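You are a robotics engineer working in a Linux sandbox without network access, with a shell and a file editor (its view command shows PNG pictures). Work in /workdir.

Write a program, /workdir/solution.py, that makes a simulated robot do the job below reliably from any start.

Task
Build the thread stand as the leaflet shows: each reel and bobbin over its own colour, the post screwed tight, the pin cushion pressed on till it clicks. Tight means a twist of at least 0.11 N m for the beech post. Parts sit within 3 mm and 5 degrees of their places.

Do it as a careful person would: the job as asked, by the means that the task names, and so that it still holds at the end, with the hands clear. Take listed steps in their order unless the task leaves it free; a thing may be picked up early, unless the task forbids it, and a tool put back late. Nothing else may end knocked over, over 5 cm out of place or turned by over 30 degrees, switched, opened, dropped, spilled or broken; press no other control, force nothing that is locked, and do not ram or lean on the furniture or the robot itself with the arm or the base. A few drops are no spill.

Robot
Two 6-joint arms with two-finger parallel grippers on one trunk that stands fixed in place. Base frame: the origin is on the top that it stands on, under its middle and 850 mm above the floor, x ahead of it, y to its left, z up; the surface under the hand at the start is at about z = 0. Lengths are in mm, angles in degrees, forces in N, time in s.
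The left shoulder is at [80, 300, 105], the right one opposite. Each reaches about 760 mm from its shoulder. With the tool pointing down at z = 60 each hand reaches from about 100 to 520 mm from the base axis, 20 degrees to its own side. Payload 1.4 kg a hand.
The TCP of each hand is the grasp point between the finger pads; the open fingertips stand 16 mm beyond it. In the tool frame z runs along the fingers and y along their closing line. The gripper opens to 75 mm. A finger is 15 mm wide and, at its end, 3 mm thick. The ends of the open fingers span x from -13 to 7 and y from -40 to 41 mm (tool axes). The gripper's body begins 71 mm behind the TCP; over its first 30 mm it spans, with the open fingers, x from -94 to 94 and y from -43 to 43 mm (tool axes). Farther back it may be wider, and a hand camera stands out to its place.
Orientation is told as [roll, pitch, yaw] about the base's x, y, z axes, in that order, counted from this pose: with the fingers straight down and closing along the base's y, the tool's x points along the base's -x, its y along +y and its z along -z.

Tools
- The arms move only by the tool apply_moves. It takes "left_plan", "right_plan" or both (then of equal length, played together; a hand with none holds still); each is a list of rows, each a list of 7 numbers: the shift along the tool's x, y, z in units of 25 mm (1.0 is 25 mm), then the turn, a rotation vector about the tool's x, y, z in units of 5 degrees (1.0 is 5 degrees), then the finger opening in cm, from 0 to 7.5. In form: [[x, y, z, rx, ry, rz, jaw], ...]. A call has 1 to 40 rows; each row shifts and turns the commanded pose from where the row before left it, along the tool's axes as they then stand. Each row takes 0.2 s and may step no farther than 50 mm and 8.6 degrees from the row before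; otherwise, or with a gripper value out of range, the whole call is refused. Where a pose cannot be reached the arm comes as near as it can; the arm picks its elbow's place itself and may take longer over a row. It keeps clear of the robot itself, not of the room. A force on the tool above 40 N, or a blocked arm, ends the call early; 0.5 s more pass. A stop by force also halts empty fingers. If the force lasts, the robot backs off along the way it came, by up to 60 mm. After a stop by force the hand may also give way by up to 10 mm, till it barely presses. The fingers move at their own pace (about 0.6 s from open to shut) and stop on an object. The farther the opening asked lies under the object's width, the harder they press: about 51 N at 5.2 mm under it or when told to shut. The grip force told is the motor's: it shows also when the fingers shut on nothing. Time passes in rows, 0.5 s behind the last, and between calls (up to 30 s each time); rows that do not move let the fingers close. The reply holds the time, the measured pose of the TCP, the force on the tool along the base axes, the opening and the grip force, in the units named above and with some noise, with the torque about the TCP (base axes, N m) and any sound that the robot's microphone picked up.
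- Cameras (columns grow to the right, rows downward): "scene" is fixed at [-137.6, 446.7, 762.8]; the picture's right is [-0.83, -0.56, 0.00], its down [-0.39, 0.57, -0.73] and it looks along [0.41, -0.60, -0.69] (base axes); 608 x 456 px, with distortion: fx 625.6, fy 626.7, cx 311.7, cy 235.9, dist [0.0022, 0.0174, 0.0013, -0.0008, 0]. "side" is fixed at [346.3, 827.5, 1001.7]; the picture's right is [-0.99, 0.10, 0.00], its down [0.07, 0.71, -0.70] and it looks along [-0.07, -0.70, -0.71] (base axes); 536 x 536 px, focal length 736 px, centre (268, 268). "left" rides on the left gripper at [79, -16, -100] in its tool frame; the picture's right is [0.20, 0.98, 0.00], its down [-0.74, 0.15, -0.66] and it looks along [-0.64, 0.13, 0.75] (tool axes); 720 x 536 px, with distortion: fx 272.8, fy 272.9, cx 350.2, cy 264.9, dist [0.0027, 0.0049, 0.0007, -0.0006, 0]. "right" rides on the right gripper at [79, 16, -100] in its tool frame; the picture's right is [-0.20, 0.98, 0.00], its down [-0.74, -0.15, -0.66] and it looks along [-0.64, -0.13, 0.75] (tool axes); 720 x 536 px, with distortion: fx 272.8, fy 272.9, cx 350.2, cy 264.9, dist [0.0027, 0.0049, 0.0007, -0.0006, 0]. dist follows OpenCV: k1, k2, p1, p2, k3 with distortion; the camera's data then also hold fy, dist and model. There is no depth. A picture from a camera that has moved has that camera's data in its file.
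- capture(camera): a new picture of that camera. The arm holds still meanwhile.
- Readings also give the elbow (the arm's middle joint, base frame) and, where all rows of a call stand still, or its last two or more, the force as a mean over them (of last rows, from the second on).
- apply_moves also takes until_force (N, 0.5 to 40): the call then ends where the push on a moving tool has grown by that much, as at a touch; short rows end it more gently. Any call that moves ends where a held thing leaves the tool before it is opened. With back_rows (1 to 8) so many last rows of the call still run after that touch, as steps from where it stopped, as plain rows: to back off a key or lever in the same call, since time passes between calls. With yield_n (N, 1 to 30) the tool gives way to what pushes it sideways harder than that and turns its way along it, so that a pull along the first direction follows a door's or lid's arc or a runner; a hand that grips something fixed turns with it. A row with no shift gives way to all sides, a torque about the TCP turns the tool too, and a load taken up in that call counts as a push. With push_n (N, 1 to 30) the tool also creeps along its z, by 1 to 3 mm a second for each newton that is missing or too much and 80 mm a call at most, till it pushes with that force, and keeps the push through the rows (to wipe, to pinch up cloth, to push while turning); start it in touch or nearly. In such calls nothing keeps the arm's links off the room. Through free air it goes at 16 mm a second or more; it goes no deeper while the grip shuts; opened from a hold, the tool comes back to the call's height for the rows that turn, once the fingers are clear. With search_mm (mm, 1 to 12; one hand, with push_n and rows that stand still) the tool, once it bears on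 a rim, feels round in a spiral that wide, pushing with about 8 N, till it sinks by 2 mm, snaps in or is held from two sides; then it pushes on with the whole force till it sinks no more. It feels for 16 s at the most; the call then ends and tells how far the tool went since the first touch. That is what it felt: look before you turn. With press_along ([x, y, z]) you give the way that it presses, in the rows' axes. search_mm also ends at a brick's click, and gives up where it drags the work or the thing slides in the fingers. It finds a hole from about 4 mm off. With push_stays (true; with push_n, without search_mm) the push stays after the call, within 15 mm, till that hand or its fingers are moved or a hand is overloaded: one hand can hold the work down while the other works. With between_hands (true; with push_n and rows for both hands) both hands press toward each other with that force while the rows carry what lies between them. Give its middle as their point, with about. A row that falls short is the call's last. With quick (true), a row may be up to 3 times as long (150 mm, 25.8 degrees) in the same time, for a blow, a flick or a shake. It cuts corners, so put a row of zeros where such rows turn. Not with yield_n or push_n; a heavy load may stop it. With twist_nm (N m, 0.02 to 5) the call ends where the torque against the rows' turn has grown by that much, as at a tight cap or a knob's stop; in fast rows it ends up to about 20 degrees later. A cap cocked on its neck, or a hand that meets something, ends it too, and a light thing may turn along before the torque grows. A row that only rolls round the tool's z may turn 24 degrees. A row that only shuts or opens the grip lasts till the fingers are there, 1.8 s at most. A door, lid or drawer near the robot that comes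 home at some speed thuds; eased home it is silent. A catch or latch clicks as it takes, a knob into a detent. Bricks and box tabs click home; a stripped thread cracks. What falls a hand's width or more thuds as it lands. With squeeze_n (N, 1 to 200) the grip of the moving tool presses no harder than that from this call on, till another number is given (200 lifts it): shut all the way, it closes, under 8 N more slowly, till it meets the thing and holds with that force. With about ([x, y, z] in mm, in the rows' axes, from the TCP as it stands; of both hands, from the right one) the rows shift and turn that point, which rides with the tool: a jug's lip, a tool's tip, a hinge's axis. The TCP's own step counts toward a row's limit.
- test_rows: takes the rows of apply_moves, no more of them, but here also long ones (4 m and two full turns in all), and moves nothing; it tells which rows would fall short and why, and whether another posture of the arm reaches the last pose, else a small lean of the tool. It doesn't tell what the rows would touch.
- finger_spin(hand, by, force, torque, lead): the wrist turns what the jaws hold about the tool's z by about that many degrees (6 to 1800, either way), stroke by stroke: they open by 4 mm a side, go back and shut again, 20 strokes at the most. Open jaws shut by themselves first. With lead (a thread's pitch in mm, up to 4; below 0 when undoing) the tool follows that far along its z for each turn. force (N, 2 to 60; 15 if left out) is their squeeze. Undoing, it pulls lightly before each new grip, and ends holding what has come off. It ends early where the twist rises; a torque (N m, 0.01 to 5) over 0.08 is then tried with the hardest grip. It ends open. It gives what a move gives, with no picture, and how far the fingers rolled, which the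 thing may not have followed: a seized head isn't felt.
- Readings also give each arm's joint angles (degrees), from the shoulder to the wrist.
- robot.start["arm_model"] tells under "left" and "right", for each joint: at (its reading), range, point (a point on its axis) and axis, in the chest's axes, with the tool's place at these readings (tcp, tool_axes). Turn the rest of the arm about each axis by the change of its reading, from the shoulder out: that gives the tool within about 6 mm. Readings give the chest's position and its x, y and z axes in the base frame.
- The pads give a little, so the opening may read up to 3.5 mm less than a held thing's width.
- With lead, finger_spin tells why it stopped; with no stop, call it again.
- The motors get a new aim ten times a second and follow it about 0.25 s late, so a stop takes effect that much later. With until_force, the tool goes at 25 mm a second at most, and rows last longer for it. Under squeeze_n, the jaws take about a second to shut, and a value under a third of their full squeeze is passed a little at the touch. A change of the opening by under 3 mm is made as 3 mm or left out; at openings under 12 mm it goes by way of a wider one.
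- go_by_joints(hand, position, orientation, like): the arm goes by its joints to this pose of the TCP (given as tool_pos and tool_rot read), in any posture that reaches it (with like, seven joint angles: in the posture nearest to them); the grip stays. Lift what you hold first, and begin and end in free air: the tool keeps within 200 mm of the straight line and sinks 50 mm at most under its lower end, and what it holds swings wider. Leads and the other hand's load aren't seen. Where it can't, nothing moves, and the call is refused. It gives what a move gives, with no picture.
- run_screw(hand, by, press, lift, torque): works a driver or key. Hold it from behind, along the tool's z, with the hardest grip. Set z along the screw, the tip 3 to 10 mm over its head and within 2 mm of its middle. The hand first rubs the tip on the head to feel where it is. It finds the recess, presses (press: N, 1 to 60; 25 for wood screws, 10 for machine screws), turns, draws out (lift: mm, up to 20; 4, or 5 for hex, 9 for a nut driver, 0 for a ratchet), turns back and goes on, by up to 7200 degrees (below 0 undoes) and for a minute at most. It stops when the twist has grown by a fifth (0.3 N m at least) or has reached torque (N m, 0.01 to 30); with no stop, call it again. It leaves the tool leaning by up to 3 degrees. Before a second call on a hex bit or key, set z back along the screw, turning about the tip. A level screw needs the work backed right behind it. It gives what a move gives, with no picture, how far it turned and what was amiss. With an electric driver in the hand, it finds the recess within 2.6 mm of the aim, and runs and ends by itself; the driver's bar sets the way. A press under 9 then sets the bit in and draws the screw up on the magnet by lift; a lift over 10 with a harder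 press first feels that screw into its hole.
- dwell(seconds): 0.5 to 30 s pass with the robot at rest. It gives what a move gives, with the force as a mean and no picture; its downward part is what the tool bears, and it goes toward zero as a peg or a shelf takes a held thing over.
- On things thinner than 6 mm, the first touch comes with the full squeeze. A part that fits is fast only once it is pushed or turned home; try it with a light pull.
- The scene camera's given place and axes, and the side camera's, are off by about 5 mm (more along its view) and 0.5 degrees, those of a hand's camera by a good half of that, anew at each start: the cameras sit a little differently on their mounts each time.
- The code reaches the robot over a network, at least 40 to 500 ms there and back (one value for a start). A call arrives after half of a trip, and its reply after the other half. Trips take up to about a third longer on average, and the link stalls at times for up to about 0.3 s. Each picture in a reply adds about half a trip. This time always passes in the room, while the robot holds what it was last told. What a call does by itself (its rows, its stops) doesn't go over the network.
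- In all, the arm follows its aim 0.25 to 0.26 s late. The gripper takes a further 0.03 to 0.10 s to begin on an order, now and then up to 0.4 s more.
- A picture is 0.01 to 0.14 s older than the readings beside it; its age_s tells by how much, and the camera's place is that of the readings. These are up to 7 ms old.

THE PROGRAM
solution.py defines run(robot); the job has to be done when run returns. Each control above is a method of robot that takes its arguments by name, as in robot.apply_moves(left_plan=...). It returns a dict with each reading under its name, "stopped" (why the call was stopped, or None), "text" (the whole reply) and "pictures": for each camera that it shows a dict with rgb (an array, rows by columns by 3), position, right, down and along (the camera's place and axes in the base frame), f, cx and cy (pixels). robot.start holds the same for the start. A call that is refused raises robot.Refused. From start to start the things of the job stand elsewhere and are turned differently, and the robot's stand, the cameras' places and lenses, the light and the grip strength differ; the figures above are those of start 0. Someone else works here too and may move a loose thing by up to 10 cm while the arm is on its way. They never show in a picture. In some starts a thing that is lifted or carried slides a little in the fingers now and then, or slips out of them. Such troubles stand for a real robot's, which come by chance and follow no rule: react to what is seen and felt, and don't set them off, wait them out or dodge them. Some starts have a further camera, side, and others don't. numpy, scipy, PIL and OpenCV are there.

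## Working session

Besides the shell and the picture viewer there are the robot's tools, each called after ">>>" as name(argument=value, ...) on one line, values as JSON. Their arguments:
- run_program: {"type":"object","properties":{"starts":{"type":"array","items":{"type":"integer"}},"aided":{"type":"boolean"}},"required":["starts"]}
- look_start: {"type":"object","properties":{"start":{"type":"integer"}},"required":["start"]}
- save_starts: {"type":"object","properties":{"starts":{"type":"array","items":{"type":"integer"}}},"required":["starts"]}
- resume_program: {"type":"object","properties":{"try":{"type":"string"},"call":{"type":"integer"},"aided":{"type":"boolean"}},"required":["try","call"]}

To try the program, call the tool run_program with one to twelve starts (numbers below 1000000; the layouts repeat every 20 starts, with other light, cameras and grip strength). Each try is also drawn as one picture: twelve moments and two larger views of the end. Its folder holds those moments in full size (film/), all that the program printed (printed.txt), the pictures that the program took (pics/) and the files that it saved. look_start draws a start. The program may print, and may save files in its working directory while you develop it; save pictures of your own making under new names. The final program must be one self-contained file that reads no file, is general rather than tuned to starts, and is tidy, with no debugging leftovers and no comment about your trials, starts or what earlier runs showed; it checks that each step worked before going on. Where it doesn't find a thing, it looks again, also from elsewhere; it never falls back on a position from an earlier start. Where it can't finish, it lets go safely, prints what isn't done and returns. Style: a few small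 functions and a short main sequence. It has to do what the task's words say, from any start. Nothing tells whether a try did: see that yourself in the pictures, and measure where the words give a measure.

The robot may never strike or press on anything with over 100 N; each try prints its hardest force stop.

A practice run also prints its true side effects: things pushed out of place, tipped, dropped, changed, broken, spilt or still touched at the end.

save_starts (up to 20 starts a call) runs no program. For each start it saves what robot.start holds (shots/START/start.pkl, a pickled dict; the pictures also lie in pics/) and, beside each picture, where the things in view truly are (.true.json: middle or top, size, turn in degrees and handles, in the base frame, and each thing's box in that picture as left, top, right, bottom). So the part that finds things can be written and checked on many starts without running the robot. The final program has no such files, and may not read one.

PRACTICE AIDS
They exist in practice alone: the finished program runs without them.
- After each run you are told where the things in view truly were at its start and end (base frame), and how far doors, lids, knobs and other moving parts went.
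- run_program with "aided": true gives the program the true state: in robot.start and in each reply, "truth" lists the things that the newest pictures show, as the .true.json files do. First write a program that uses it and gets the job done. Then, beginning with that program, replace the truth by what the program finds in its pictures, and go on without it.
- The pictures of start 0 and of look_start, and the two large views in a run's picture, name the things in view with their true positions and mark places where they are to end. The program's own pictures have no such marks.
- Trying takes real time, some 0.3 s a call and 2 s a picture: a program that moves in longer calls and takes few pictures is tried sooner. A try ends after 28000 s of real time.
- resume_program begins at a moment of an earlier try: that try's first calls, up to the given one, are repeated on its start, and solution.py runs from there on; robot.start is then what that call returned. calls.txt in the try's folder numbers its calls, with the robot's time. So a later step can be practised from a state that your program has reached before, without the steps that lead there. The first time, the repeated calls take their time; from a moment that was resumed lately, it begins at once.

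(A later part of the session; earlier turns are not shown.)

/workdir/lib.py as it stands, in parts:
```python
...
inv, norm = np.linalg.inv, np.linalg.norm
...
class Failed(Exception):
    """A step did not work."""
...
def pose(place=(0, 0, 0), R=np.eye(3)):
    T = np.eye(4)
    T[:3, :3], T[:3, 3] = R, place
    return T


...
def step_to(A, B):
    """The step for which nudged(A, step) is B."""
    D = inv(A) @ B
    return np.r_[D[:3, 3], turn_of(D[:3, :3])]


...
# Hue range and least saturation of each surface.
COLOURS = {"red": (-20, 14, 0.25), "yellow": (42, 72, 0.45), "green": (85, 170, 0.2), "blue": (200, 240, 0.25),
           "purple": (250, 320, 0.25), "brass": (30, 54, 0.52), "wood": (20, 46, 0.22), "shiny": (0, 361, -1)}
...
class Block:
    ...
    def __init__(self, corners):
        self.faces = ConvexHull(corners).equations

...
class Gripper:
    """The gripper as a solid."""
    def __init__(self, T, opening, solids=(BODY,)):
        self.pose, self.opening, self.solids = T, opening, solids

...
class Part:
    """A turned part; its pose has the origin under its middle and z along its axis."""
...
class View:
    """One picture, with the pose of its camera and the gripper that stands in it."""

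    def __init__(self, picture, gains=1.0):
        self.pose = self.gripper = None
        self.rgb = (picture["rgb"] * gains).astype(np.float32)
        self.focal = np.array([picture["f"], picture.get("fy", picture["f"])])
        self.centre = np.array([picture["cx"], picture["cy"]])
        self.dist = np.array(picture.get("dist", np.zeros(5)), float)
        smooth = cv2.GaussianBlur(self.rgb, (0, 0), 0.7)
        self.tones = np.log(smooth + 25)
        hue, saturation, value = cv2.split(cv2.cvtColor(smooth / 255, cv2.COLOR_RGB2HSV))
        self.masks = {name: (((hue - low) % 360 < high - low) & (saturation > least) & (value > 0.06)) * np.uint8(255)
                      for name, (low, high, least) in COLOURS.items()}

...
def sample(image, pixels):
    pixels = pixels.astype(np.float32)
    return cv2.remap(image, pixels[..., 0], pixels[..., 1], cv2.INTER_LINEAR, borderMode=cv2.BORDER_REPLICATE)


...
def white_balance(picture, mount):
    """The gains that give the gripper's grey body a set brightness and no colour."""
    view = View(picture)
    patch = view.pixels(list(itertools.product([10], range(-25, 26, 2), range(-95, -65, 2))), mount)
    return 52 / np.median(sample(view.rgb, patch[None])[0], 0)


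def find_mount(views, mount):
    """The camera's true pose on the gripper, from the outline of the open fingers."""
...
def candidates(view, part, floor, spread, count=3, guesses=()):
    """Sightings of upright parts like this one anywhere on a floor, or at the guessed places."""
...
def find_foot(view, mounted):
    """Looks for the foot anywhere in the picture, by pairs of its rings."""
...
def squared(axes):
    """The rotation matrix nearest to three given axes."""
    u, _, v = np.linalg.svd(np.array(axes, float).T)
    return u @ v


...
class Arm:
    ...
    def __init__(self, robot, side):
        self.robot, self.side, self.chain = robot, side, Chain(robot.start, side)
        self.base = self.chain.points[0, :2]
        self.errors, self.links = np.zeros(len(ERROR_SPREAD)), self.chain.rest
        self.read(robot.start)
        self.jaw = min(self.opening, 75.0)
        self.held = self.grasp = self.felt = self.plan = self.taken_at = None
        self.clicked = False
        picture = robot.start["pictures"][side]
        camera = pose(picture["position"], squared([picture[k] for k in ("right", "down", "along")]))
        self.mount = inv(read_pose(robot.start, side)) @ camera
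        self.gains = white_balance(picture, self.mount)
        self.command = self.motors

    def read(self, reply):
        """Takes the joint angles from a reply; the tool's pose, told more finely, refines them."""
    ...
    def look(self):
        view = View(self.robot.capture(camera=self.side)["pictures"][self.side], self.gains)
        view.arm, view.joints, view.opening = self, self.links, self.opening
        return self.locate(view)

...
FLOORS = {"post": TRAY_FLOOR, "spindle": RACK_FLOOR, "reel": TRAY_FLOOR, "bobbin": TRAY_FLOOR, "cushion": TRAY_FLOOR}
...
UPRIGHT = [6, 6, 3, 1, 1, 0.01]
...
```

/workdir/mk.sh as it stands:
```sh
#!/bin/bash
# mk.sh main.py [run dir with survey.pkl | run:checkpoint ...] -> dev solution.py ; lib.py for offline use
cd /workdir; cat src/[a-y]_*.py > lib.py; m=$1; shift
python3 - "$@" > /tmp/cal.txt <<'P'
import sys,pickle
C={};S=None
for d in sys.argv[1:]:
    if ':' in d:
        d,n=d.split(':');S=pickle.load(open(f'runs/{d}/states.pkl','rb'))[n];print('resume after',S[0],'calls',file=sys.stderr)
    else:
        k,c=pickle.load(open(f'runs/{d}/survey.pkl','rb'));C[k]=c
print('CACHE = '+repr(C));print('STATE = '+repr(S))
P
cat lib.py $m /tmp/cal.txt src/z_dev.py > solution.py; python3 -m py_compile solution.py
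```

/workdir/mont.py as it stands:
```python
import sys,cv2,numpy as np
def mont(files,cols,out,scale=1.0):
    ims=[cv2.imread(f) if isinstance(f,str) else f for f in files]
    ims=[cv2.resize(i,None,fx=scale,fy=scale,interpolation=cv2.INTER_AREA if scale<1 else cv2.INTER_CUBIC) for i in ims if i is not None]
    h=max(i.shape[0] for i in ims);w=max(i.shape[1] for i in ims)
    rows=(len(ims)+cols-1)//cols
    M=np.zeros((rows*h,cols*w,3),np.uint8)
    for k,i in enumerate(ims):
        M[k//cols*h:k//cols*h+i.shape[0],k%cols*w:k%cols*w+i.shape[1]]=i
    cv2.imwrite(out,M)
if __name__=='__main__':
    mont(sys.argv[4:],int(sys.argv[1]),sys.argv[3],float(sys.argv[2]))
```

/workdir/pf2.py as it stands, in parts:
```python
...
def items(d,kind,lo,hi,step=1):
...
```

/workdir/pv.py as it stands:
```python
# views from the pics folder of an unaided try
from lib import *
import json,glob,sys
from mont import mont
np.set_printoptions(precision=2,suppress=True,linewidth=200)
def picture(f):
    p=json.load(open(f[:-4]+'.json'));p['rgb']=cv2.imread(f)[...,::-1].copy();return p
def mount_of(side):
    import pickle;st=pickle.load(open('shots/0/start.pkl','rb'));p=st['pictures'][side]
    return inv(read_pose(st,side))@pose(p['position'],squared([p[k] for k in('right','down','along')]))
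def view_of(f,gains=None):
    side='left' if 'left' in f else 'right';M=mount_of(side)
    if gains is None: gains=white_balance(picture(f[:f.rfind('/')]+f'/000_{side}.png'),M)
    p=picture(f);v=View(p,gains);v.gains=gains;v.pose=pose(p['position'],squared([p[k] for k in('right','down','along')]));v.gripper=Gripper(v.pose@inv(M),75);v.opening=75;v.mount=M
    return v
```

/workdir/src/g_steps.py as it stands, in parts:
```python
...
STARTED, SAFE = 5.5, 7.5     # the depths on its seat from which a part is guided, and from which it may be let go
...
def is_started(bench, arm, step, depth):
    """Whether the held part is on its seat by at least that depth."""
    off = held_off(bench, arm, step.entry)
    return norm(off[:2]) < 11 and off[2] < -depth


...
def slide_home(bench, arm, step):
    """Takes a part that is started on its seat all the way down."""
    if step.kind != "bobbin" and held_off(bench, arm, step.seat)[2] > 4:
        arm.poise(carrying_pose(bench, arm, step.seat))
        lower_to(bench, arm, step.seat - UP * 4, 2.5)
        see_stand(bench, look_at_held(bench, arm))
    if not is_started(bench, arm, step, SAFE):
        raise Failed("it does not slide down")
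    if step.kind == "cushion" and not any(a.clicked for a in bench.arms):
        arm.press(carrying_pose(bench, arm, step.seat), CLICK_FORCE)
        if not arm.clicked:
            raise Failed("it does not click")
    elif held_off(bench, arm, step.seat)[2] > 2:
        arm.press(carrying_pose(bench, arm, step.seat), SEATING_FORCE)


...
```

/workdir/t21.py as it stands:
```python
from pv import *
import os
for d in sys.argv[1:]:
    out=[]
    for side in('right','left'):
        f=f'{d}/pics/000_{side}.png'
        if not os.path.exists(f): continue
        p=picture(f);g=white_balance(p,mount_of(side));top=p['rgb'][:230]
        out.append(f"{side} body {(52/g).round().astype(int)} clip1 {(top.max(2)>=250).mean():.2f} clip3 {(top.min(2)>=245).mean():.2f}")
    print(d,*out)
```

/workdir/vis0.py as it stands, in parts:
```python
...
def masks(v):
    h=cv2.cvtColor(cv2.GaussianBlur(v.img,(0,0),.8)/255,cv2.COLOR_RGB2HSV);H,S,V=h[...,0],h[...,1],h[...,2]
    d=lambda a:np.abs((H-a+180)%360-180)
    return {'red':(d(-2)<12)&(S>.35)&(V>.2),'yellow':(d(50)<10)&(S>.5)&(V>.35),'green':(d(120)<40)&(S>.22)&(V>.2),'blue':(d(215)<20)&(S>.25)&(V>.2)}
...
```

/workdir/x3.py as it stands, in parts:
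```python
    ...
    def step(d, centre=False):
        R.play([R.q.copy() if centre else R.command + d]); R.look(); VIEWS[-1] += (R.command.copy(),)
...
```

```bash
cd /workdir && python3 - <<'P'
g=open('src/g_steps.py').read()
g=g.replace('''    if step.kind != "bobbin" and held_off''','''    if step.kind in ("spindle", "reel") and held_off''')
g=g.replace('''    if not is_started(bench, arm, step, SAFE):
        raise Failed("it does not slide down")
''','''        if not is_started(bench, arm, step, SAFE):
            raise Failed("it does not slide down")
''')
open('src/g_steps.py','w').write(g)
P
./mk.sh x0.py; python3 t21.py shots/20?? | cut -c1-150; df -h /workdir | tail -1
```

```text
shots/2000 right body [58 53 48] clip1 0.00 clip3 0.00 left body [51 46 42] clip1 0.00 clip3 0.00
shots/2001 right body [50 42 36] clip1 0.00 clip3 0.00 left body [62 56 51] clip1 0.00 clip3 0.00
shots/2002 right body [49 46 45] clip1 0.00 clip3 0.00 left body [54 51 48] clip1 0.00 clip3 0.00
shots/2003 right body [48 44 39] clip1 0.00 clip3 0.00 left body [48 44 40] clip1 0.01 clip3 0.00
shots/2004 right body [34 32 29] clip1 0.00 clip3 0.00 left body [44 40 36] clip1 0.00 clip3 0.00
shots/2005 right body [69 65 62] clip1 0.00 clip3 0.00 left body [65 61 57] clip1 0.00 clip3 0.00
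shots/2006 right body [57 54 52] clip1 0.00 clip3 0.00 left body [40 38 36] clip1 0.00 clip3 0.00
shots/2007 right body [44 40 38] clip1 0.00 clip3 0.00 left body [55 53 53] clip1 0.00 clip3 0.00
shots/2008 right body [51 47 41] clip1 0.00 clip3 0.00 left body [49 45 39] clip1 0.00 clip3 0.00
shots/2009 right body [40 37 35] clip1 0.00 clip3 0.00 left body [48 45 42] clip1 0.00 clip3 0.00
shots/2010 right body [49 47 44] clip1 0.00 clip3 0.00 left body [52 48 44] clip1 0.00 clip3 0.00
shots/2011 right body [58 51 42] clip1 0.00 clip3 0.00 left body [48 43 35] clip1 0.00 clip3 0.00
shots/2012 right body [50 46 42] clip1 0.00 clip3 0.00 left body [50 45 40] clip1 0.00 clip3 0.00
shots/2013 right body [54 47 43] clip1 0.00 clip3 0.00 left body [57 53 50] clip1 0.38 clip3 0.00
shots/2014 right body [45 41 38] clip1 0.00 clip3 0.00 left body [53 47 41] clip1 0.00 clip3 0.00
shots/2015 right body [71 65 60] clip1 0.29 clip3 0.00 left body [59 51 46] clip1 0.12 clip3 0.00
shots/2016 right body [44 43 44] clip1 0.00 clip3 0.00 left body [54 50 48] clip1 0.00 clip3 0.00
shots/2017 right body [47 43 40] clip1 0.00 clip3 0.00 left body [49 44 41] clip1 0.00 clip3 0.00
shots/2018 right body [50 46 43] clip1 0.00 clip3 0.00 left body [45 39 34] clip1 0.00 clip3 0.00
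shots/2019 right body [46 38 33] clip1 0.00 clip3 0.00 left body [39 33 27] clip1 0.00 clip3 0.00
/dev/vda        252G   11G   71G  14% /
```

>>> save_starts(starts=[2020,2021,2022,2023,2024,2025,2026,2027,2028,2029,2030,2031,2032,2033,2034,2035,2036,2037,2038,2039])

```text
shots/2020: start.pkl, pics/000_scene.true.json, pics/000_right.true.json, pics/000_left.true.json, pics/000_side.true.json
shots/2021: start.pkl, pics/000_scene.true.json, pics/000_right.true.json, pics/000_left.true.json, pics/000_side.true.json
shots/2022: start.pkl, pics/000_scene.true.json, pics/000_right.true.json, pics/000_left.true.json, pics/000_side.true.json
shots/2023: start.pkl, pics/000_scene.true.json, pics/000_right.true.json, pics/000_left.true.json, pics/000_side.true.json
shots/2024: start.pkl, pics/000_scene.true.json, pics/000_right.true.json, pics/000_left.true.json, pics/000_side.true.json
shots/2025: start.pkl, pics/000_scene.true.json, pics/000_right.true.json, pics/000_left.true.json, pics/000_side.true.json
shots/2026: start.pkl, pics/000_scene.true.json, pics/000_right.true.json, pics/000_left.true.json, pics/000_side.true.json
shots/2027: start.pkl, pics/000_scene.true.json, pics/000_right.true.json, pics/000_left.true.json, pics/000_side.true.json
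shots/2028: start.pkl, pics/000_scene.true.json, pics/000_right.true.json, pics/000_left.true.json, pics/000_side.true.json
shots/2029: start.pkl, pics/000_scene.true.json, pics/000_right.true.json, pics/000_left.true.json, pics/000_side.true.json
shots/2030: start.pkl, pics/000_scene.true.json, pics/000_right.true.json, pics/000_left.true.json, pics/000_side.true.json
shots/2031: start.pkl, pics/000_scene.true.json, pics/000_right.true.json, pics/000_left.true.json, pics/000_side.true.json
shots/2032: start.pkl, pics/000_scene.true.json, pics/000_right.true.json, pics/000_left.true.json, pics/000_side.true.json
shots/2033: start.pkl, pics/000_scene.true.json, pics/000_right.true.json, pics/000_left.true.json, pics/000_side.true.json
shots/2034: start.pkl, pics/000_scene.true.json, pics/000_right.true.json, pics/000_left.true.json, pics/000_side.true.json
shots/2035: start.pkl, pics/000_scene.true.json, pics/000_right.true.json, pics/000_left.true.json, pics/000_side.true.json
shots/2036: start.pkl, pics/000_scene.true.json, pics/000_right.true.json, pics/000_left.true.json, pics/000_side.true.json
shots/2037: start.pkl, pics/000_scene.true.json, pics/000_right.true.json, pics/000_left.true.json, pics/000_side.true.json
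shots/2038: start.pkl, pics/000_scene.true.json, pics/000_right.true.json, pics/000_left.true.json, pics/000_side.true.json
shots/2039: start.pkl, pics/000_scene.true.json, pics/000_right.true.json, pics/000_left.true.json, pics/000_side.true.json
```

>>> save_starts(starts=[2040,2041,2042,2043,2044,2045,2046,2047,2048,2049,2050,2051,2052,2053,2054,2055,2056,2057,2058,2059])

```text
shots/2040: start.pkl, pics/000_scene.true.json, pics/000_right.true.json, pics/000_left.true.json, pics/000_side.true.json
shots/2041: start.pkl, pics/000_scene.true.json, pics/000_right.true.json, pics/000_left.true.json, pics/000_side.true.json
shots/2042: start.pkl, pics/000_scene.true.json, pics/000_right.true.json, pics/000_left.true.json, pics/000_side.true.json
shots/2043: start.pkl, pics/000_scene.true.json, pics/000_right.true.json, pics/000_left.true.json, pics/000_side.true.json
shots/2044: start.pkl, pics/000_scene.true.json, pics/000_right.true.json, pics/000_left.true.json, pics/000_side.true.json
shots/2045: start.pkl, pics/000_scene.true.json, pics/000_right.true.json, pics/000_left.true.json, pics/000_side.true.json
shots/2046: start.pkl, pics/000_scene.true.json, pics/000_right.true.json, pics/000_left.true.json, pics/000_side.true.json
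shots/2047: start.pkl, pics/000_scene.true.json, pics/000_right.true.json, pics/000_left.true.json, pics/000_side.true.json
shots/2048: start.pkl, pics/000_scene.true.json, pics/000_right.true.json, pics/000_left.true.json, pics/000_side.true.json
shots/2049: start.pkl, pics/000_scene.true.json, pics/000_right.true.json, pics/000_left.true.json, pics/000_side.true.json
shots/2050: start.pkl, pics/000_scene.true.json, pics/000_right.true.json, pics/000_left.true.json, pics/000_side.true.json
shots/2051: start.pkl, pics/000_scene.true.json, pics/000_right.true.json, pics/000_left.true.json, pics/000_side.true.json
shots/2052: start.pkl, pics/000_scene.true.json, pics/000_right.true.json, pics/000_left.true.json, pics/000_side.true.json
shots/2053: start.pkl, pics/000_scene.true.json, pics/000_right.true.json, pics/000_left.true.json, pics/000_side.true.json
shots/2054: start.pkl, pics/000_scene.true.json, pics/000_right.true.json, pics/000_left.true.json, pics/000_side.true.json
shots/2055: start.pkl, pics/000_scene.true.json, pics/000_right.true.json, pics/000_left.true.json, pics/000_side.true.json
shots/2056: start.pkl, pics/000_scene.true.json, pics/000_right.true.json, pics/000_left.true.json, pics/000_side.true.json
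shots/2057: start.pkl, pics/000_scene.true.json, pics/000_right.true.json, pics/000_left.true.json, pics/000_side.true.json
shots/2058: start.pkl, pics/000_scene.true.json, pics/000_right.true.json, pics/000_left.true.json, pics/000_side.true.json
shots/2059: start.pkl, pics/000_scene.true.json, pics/000_right.true.json, pics/000_left.true.json, pics/000_side.true.json
```

>>> save_starts(starts=[2060,2061,2062,2063,2064,2065,2066,2067,2068,2069,2070,2071,2072,2073,2074,2075,2076,2077,2078,2079])

```text
shots/2060: start.pkl, pics/000_scene.true.json, pics/000_right.true.json, pics/000_left.true.json, pics/000_side.true.json
shots/2061: start.pkl, pics/000_scene.true.json, pics/000_right.true.json, pics/000_left.true.json, pics/000_side.true.json
shots/2062: start.pkl, pics/000_scene.true.json, pics/000_right.true.json, pics/000_left.true.json, pics/000_side.true.json
shots/2063: start.pkl, pics/000_scene.true.json, pics/000_right.true.json, pics/000_left.true.json, pics/000_side.true.json
shots/2064: start.pkl, pics/000_scene.true.json, pics/000_right.true.json, pics/000_left.true.json, pics/000_side.true.json
shots/2065: start.pkl, pics/000_scene.true.json, pics/000_right.true.json, pics/000_left.true.json, pics/000_side.true.json
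shots/2066: start.pkl, pics/000_scene.true.json, pics/000_right.true.json, pics/000_left.true.json, pics/000_side.true.json
shots/2067: start.pkl, pics/000_scene.true.json, pics/000_right.true.json, pics/000_left.true.json, pics/000_side.true.json
shots/2068: start.pkl, pics/000_scene.true.json, pics/000_right.true.json, pics/000_left.true.json, pics/000_side.true.json
shots/2069: start.pkl, pics/000_scene.true.json, pics/000_right.true.json, pics/000_left.true.json, pics/000_side.true.json
shots/2070: start.pkl, pics/000_scene.true.json, pics/000_right.true.json, pics/000_left.true.json, pics/000_side.true.json
shots/2071: start.pkl, pics/000_scene.true.json, pics/000_right.true.json, pics/000_left.true.json, pics/000_side.true.json
shots/2072: start.pkl, pics/000_scene.true.json, pics/000_right.true.json, pics/000_left.true.json, pics/000_side.true.json
shots/2073: start.pkl, pics/000_scene.true.json, pics/000_right.true.json, pics/000_left.true.json, pics/000_side.true.json
shots/2074: start.pkl, pics/000_scene.true.json, pics/000_right.true.json, pics/000_left.true.json, pics/000_side.true.json
shots/2075: start.pkl, pics/000_scene.true.json, pics/000_right.true.json, pics/000_left.true.json, pics/000_side.true.json
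shots/2076: start.pkl, pics/000_scene.true.json, pics/000_right.true.json, pics/000_left.true.json, pics/000_side.true.json
shots/2077: start.pkl, pics/000_scene.true.json, pics/000_right.true.json, pics/000_left.true.json, pics/000_side.true.json
shots/2078: start.pkl, pics/000_scene.true.json, pics/000_right.true.json, pics/000_left.true.json, pics/000_side.true.json
shots/2079: start.pkl, pics/000_scene.true.json, pics/000_right.true.json, pics/000_left.true.json, pics/000_side.true.json
```

>>> save_starts(starts=[2080,2081,2082,2083,2084,2085,2086,2087,2088,2089,2090,2091,2092,2093,2094,2095,2096,2097,2098,2099])

```text
shots/2080: start.pkl, pics/000_scene.true.json, pics/000_right.true.json, pics/000_left.true.json, pics/000_side.true.json
shots/2081: start.pkl, pics/000_scene.true.json, pics/000_right.true.json, pics/000_left.true.json, pics/000_side.true.json
shots/2082: start.pkl, pics/000_scene.true.json, pics/000_right.true.json, pics/000_left.true.json, pics/000_side.true.json
shots/2083: start.pkl, pics/000_scene.true.json, pics/000_right.true.json, pics/000_left.true.json, pics/000_side.true.json
shots/2084: start.pkl, pics/000_scene.true.json, pics/000_right.true.json, pics/000_left.true.json, pics/000_side.true.json
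shots/2085: start.pkl, pics/000_scene.true.json, pics/000_right.true.json, pics/000_left.true.json, pics/000_side.true.json
shots/2086: start.pkl, pics/000_scene.true.json, pics/000_right.true.json, pics/000_left.true.json, pics/000_side.true.json
shots/2087: start.pkl, pics/000_scene.true.json, pics/000_right.true.json, pics/000_left.true.json, pics/000_side.true.json
shots/2088: start.pkl, pics/000_scene.true.json, pics/000_right.true.json, pics/000_left.true.json, pics/000_side.true.json
shots/2089: start.pkl, pics/000_scene.true.json, pics/000_right.true.json, pics/000_left.true.json, pics/000_side.true.json
shots/2090: start.pkl, pics/000_scene.true.json, pics/000_right.true.json, pics/000_left.true.json, pics/000_side.true.json
shots/2091: start.pkl, pics/000_scene.true.json, pics/000_right.true.json, pics/000_left.true.json, pics/000_side.true.json
shots/2092: start.pkl, pics/000_scene.true.json, pics/000_right.true.json, pics/000_left.true.json, pics/000_side.true.json
shots/2093: start.pkl, pics/000_scene.true.json, pics/000_right.true.json, pics/000_left.true.json, pics/000_side.true.json
shots/2094: start.pkl, pics/000_scene.true.json, pics/000_right.true.json, pics/000_left.true.json, pics/000_side.true.json
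shots/2095: start.pkl, pics/000_scene.true.json, pics/000_right.true.json, pics/000_left.true.json, pics/000_side.true.json
shots/2096: start.pkl, pics/000_scene.true.json, pics/000_right.true.json, pics/000_left.true.json, pics/000_side.true.json
shots/2097: start.pkl, pics/000_scene.true.json, pics/000_right.true.json, pics/000_left.true.json, pics/000_side.true.json
shots/2098: start.pkl, pics/000_scene.true.json, pics/000_right.true.json, pics/000_left.true.json, pics/000_side.true.json
shots/2099: start.pkl, pics/000_scene.true.json, pics/000_right.true.json, pics/000_left.true.json, pics/000_side.true.json
```

```bash
cd /workdir && python3 t21.py shots/20?? shots/10?? shots/? shots/?? runs/03*  > /tmp/expo.txt; python3 - <<'P'
import re
R=[]
for l in open('/tmp/expo.txt'):
    for m in re.finditer(r'(right|left) body \[\s*(\d+)\s+(\d+)\s+(\d+)\] clip1 (\S+) clip3 (\S+)',l):
        R.append((int(m[3]),l.split()[0],m[1],m[2],m[3],m[4],m[5],m[6]))
R.sort();print(len(R))
for r in R[:8]+R[-16:]: print(r)
print([r for r in R if float(r[6])>0.2])
P
```

```text
354
(32, 'shots/2004', 'right', '34', '32', '29', '0.00', '0.00')
(33, 'shots/2019', 'left', '39', '33', '27', '0.00', '0.00')
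(34, 'shots/2058', 'left', '37', '34', '29', '0.00', '0.00')
(36, 'shots/2089', 'right', '38', '36', '36', '0.00', '0.00')
(37, 'runs/030_start43', 'right', '44', '37', '30', '0.00', '0.00')
(37, 'shots/2009', 'right', '40', '37', '35', '0.00', '0.00')
(37, 'shots/2022', 'right', '41', '37', '35', '0.00', '0.00')
(37, 'shots/2039', 'left', '37', '37', '35', '0.00', '0.00')
(65, 'shots/8', 'left', '70', '65', '59', '0.42', '0.00')
(66, 'shots/2088', 'left', '71', '66', '59', '0.37', '0.00')
(66, 'shots/2098', 'left', '68', '66', '62', '0.00', '0.00')
(67, 'shots/2052', 'left', '70', '67', '63', '0.04', '0.00')
(68, 'runs/030_start52', 'left', '70', '68', '65', '0.44', '0.00')
(68, 'runs/033_start330', 'right', '70', '68', '64', '0.20', '0.01')
(68, 'shots/1012', 'right', '71', '68', '61', '0.03', '0.00')
(68, 'shots/2082', 'left', '71', '68', '63', '0.00', '0.00')
(68, 'shots/8', 'right', '75', '68', '63', '0.43', '0.00')
(69, 'shots/1001', 'left', '77', '69', '65', '0.27', '0.00')
(71, 'shots/1012', 'left', '75', '71', '65', '0.49', '0.00')
(73, 'shots/2095', 'left', '78', '73', '64', '0.47', '0.00')
(79, 'runs/033_start204', 'left', '86', '79', '70', '0.52', '0.00')
(79, 'runs/035_start204', 'left', '86', '79', '70', '0.52', '0.00')
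(88, 'shots/2029', 'left', '104', '88', '75', '0.86', '0.04')
(150, 'runs/033_start183', 'right', '158', '150', '138', '0.95', '0.66')
[(44, 'runs/030_start18', 'left', '50', '44', '40', '0.29', '0.00'), (44, 'runs/031_start18', 'left', '50', '44', '40', '0.29', '0.00'), (44, 'shots/18', 'left', '50', '44', '40', '0.29', '0.00'), (45, 'runs/032_start10', 'left', '54', '45', '37', '0.26', '0.00'), (45, 'shots/10', 'left', '54', '45', '37', '0.26', '0.00'), (48, 'shots/2043', 'left', '57', '48', '42', '0.31', '0.00'), (48, 'shots/2050', 'left', '54', '48', '42', '0.24', '0.00'), (49, 'shots/1019', 'left', '56', '49', '42', '0.46', '0.00'), (51, 'runs/033_start225', 'left', '59', '51', '42', '0.36', '0.00'), (52, 'shots/2041', 'left', '58', '52', '44', '0.24', '0.00'), (53, 'shots/2013', 'left', '57', '53', '50', '0.38', '0.00'), (54, 'runs/031_start102', 'left', '58', '54', '50', '0.21', '0.00'), (54, 'shots/1006', 'left', '63', '54', '46', '0.45', '0.00'), (54, 'shots/2', 'left', '60', '54', '50', '0.23', '0.00'), (54, 'shots/2031', 'left', '60', '54', '49', '0.35', '0.00'), (54, 'shots/2075', 'left', '61', '54', '46', '0.45', '0.00'), (55, 'shots/2026', 'left', '62', '55', '49', '0.27', '0.00'), (57, 'shots/2033', 'left', '62', '57', '52', '0.36', '0.00'), (59, 'shots/9', 'left', '65', '59', '54', '0.47', '0.00'), (60, 'runs/030_start15', 'right', '76', '60', '51', '0.45', '0.00'), (60, 'runs/031_start15', 'right', '76', '60', '51', '0.45', '0.00'), (60, 'runs/032_start15', 'right', '76', '60', '51', '0.45', '0.00'), (60, 'shots/15', 'right', '76', '60', '51', '0.45', '0.00'), (61, 'runs/033_start309', 'left', '67', '61', '55', '0.30', '0.00'), (62, 'shots/1006', 'right', '74', '62', '54', '0.42', '0.00'), (62, 'shots/1013', 'right', '73', '62', '52', '0.36', '0.00'), (62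, 'shots/2040', 'left', '68', '62', '57', '0.35', '0.00'), (62, 'shots/2048', 'left', '68', '62', '57', '0.31', '0.00'), (62, 'shots/2097', 'left', '69', '62', '56', '0.23', '0.00'), (63, 'runs/030_start15', 'left', '65', '63', '60', '0.34', '0.00'), (63, 'runs/031_start15', 'left', '65', '63', '60', '0.34', '0.00'), (63, 'runs/032_start15', 'left', '65', '63', '60', '0.34', '0.00'), (63, 'shots/15', 'left', '65', '63', '60', '0.34', '0.00'), (64, 'shots/2025', 'right', '71', '64', '57', '0.37', '0.00'), (65, 'runs/030_start26', 'left', '70', '65', '56', '0.33', '0.00'), (65, 'runs/030_start66', 'right', '71', '65', '61', '0.39', '0.01'), (65, 'shots/2015', 'right', '71', '65', '60', '0.29', '0.00'), (65, 'shots/8', 'left', '70', '65', '59', '0.42', '0.00'), (66, 'shots/2088', 'left', '71', '66', '59', '0.37', '0.00'), (68, 'runs/030_start52', 'left', '70', '68', '65', '0.44', '0.00'), (68, 'shots/8', 'right', '75', '68', '63', '0.43', '0.00'), (69, 'shots/1001', 'left', '77', '69', '65', '0.27', '0.00'), (71, 'shots/1012', 'left', '75', '71', '65', '0.49', '0.00'), (73, 'shots/2095', 'left', '78', '73', '64', '0.47', '0.00'), (79, 'runs/033_start204', 'left', '86', '79', '70', '0.52', '0.00'), (79, 'runs/035_start204', 'left', '86', '79', '70', '0.52', '0.00'), (88, 'shots/2029', 'left', '104', '88', '75', '0.86', '0.04'), (150, 'runs/033_start183', 'right', '158', '150', '138', '0.95', '0.66')]
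```

```bash
cd /workdir && cat > t24.py <<'E'
from pv import *
import lib
lib.COLOURS['blue']=(178,240,0.25)
def curves(body,top):
    level=np.minimum(body,top)
    return (255*(np.arange(256)[:,None]/255)**(np.log(level/255)/np.log(body/255))*52/level).astype('f4')
fs=sorted(glob.glob('runs/033_start183/pics/*_right.png'));print(len(fs));ims=[]
M0=mount_of('right');body=52/white_balance(picture(fs[0]),M0)
top=float(sys.argv[1]);C=curves(body,top)
def vo(f):
    p=picture(f);p['rgb']=cv2.LUT(p['rgb'],C[None]);v=View(p);v.pose=pose(p['position'],squared([p[k] for k in('right','down','along')]));v.gripper=Gripper(v.pose@inv(M0),75);v.opening=75
    return v
V=[vo(f) for f in fs[1:6]]
M=find_mount(V,M0);print('mount',step_to(M0,M))
for v in V:
    v.pose=v.gripper.pose@M
    s=find_foot(v,[]);print(round(s.score,2),s.count,None if s.pose is None else s.pose[:3,3])
    for k,c in (('post','wood'),('spindle','brass'),('cushion','purple'),('reel','yellow'),('reel','blue'),('bobbin','yellow'),('bobbin','blue')):
        print('   ',k,c,[round(s.score,2).item() for s in candidates(v,Part(k,c),FLOORS[k],UPRIGHT,4)],end='')
    print()
for v in V[2:5]:
    ims.append(v.rgb.clip(0,255).astype('u1')[...,::-1])
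    m=np.zeros_like(ims[-1])
    for c,b in dict(red=(0,0,255),yellow=(0,255,255),green=(0,255,0),blue=(255,0,0),purple=(255,0,255),wood=(60,110,150)).items(): m[v.masks[c]>0]=b
    ims.append(m)
mont(ims,2,'v/m1.png')
E
python3 t24.py 85; python3 t24.py 52
```

```text
26
mount [ 4.06 -3.32 -3.89  0.16  0.07 -0.  ]
0.0 0 None
    post wood []    spindle brass []    cushion purple []    reel yellow []    reel blue [0.48]    bobbin yellow []    bobbin blue [0.81]
0.0 0 None
    post wood []    spindle brass [0.64, 0.57, 0.5]    cushion purple [0.62]    reel yellow []    reel blue [0.45]    bobbin yellow [0.63, 0.38]    bobbin blue []
0.87 320 [307.57 -68.41  25.1 ]
    post wood [0.55]    spindle brass [0.79, 0.77, 0.51, 0.4]    cushion purple [0.74]    reel yellow [0.38]    reel blue []    bobbin yellow [0.75, 0.55, 0.43, 0.41]    bobbin blue [0.88, 0.4]
0.9 340 [306.95 -61.9   30.39]
    post wood []    spindle brass [0.97, 0.9, 0.6, 0.57]    cushion purple [0.75]    reel yellow []    reel blue []    bobbin yellow [0.77, 0.66, 0.48]    bobbin blue [0.42]
0.64 340 [308.13 -62.67  29.81]
    post wood []    spindle brass [0.79, 0.76, 0.76, 0.68]    cushion purple [0.59]    reel yellow []    reel blue []    bobbin yellow [0.69, 0.55, 0.47, 0.46]    bobbin blue [0.4]
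26
mount [ 4.01 -3.39 -3.71  0.15  0.07 -0.03]
0.0 0 None
    post wood []    spindle brass []    cushion purple []    reel yellow [0.36]    reel blue [0.53]    bobbin yellow []    bobbin blue [0.83]
0.0 0 None
    post wood []    spindle brass [0.47, 0.41]    cushion purple [0.61]    reel yellow []    reel blue [0.49]    bobbin yellow [0.67, 0.56, 0.54, 0.39]    bobbin blue []
0.88 321 [307.58 -68.51  25.07]
    post wood [0.56]    spindle brass [0.41, 0.38]    cushion purple [0.72]    reel yellow [0.42]    reel blue []    bobbin yellow [0.72, 0.54, 0.48, 0.45]    bobbin blue [0.94, 0.37]
0.98 340 [306.98 -61.9   30.46]
    post wood []    spindle brass [0.77, 0.74, 0.48, 0.47]    cushion purple [0.71]    reel yellow []    reel blue []    bobbin yellow [0.82, 0.54, 0.5, 0.41]    bobbin blue [0.4]
0.68 340 [308.2  -62.69  29.86]
    post wood [0.43]    spindle brass [0.77, 0.73, 0.72, 0.66]    cushion purple [0.57]    reel yellow []    reel blue []    bobbin yellow [0.72, 0.59, 0.53, 0.5]    bobbin blue [0.37]
```

View /workdir/v/m1.png

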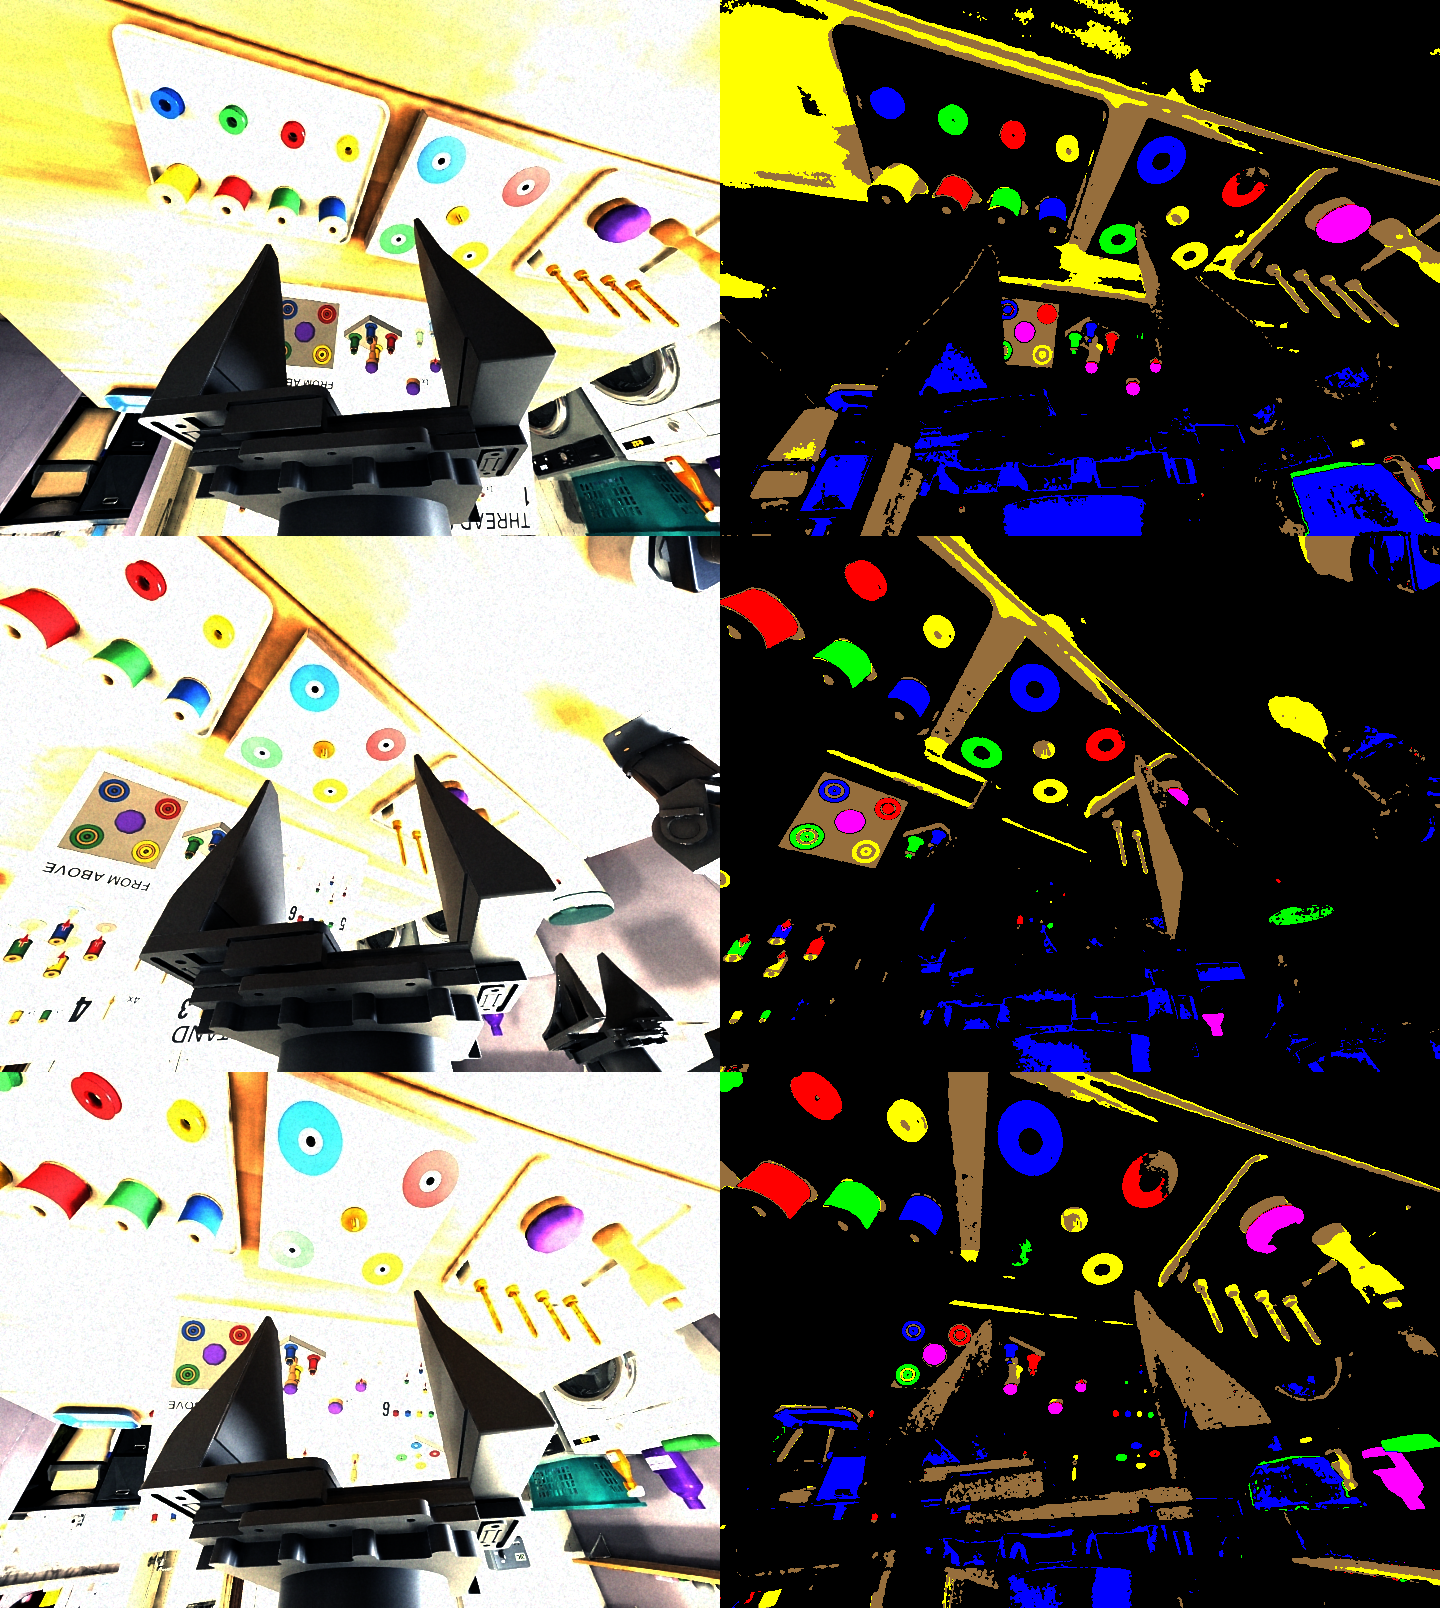

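```bash
cd /workdir && python3 - <<'P'
c=open('src/c_vision.py').read()
c=c.replace('''    def __init__(self, picture, gains=1.0):
        self.pose = self.gripper = None
        self.rgb = (picture["rgb"] * gains).astype(np.float32)''','''    def __init__(self, picture, gains=1.0, gammas=1.0):
        self.pose = self.gripper = None
        self.rgb = (255 * gains * (picture["rgb"] / 255) ** gammas).astype(np.float32)''')
c=c.replace('''    """The gains that give the gripper's grey body a set brightness and no colour."""''','''    """Gains that give the gripper's grey body a set brightness and no colour, and gammas against overexposure."""''')
c=c.replace('''    return 52 / np.median(sample(view.rgb, patch[None])[0], 0)
''','''    body = np.clip(np.median(sample(view.rgb, patch[None])[0], 0), 5, 240)
    level = np.minimum(body, 85)
    return 52 / level, np.log(level / 255) / np.log(body / 255)
''')
open('src/c_vision.py','w').write(c)
d=open('src/d_arm.py').read()
d=d.replace('self.gains = white_balance','self.balance = white_balance').replace('[self.side], self.gains)','[self.side], *self.balance)')
open('src/d_arm.py','w').write(d)
b=open('src/b_shapes.py').read()
b=b.replace('"blue": (200, 240','"blue": (178, 240')
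open('src/b_shapes.py','w').write(b)
P
grep -l "gains" *.py | grep -v -e solution -e lib.py; grep -n gains pv.py rq.py sv.py rp.py ms.py mv.py offplan2.py t16.py 2>/dev/null | cut -c1-220; ./mk.sh x0.py
```

```text
ov.py
pv.py
rq.py
t20.py
t22.py
t23.py
pv.py:11:def view_of(f,gains=None):
pv.py:13:    if gains is None: gains=white_balance(picture(f[:f.rfind('/')]+f'/000_{side}.png'),M)
pv.py:14:    p=picture(f);v=View(p,gains);v.gains=gains;v.pose=pose(p['position'],squared([p[k] for k in('right','down','along')]));v.gripper=Gripper(v.pose@inv(M),75);v.opening=75;v.mount=M
rq.py:9:    for a in b.arms: a.gains=white_balance(picture(f'runs/{d}/pics/000_{a.side}.png'),a.mount)
rq.py:13:        a.links=a.chain.inverse(T,a.chain.guess(T));v=View(p,a.gains);v.arm,v.joints,v.opening=a,a.links,opening
```

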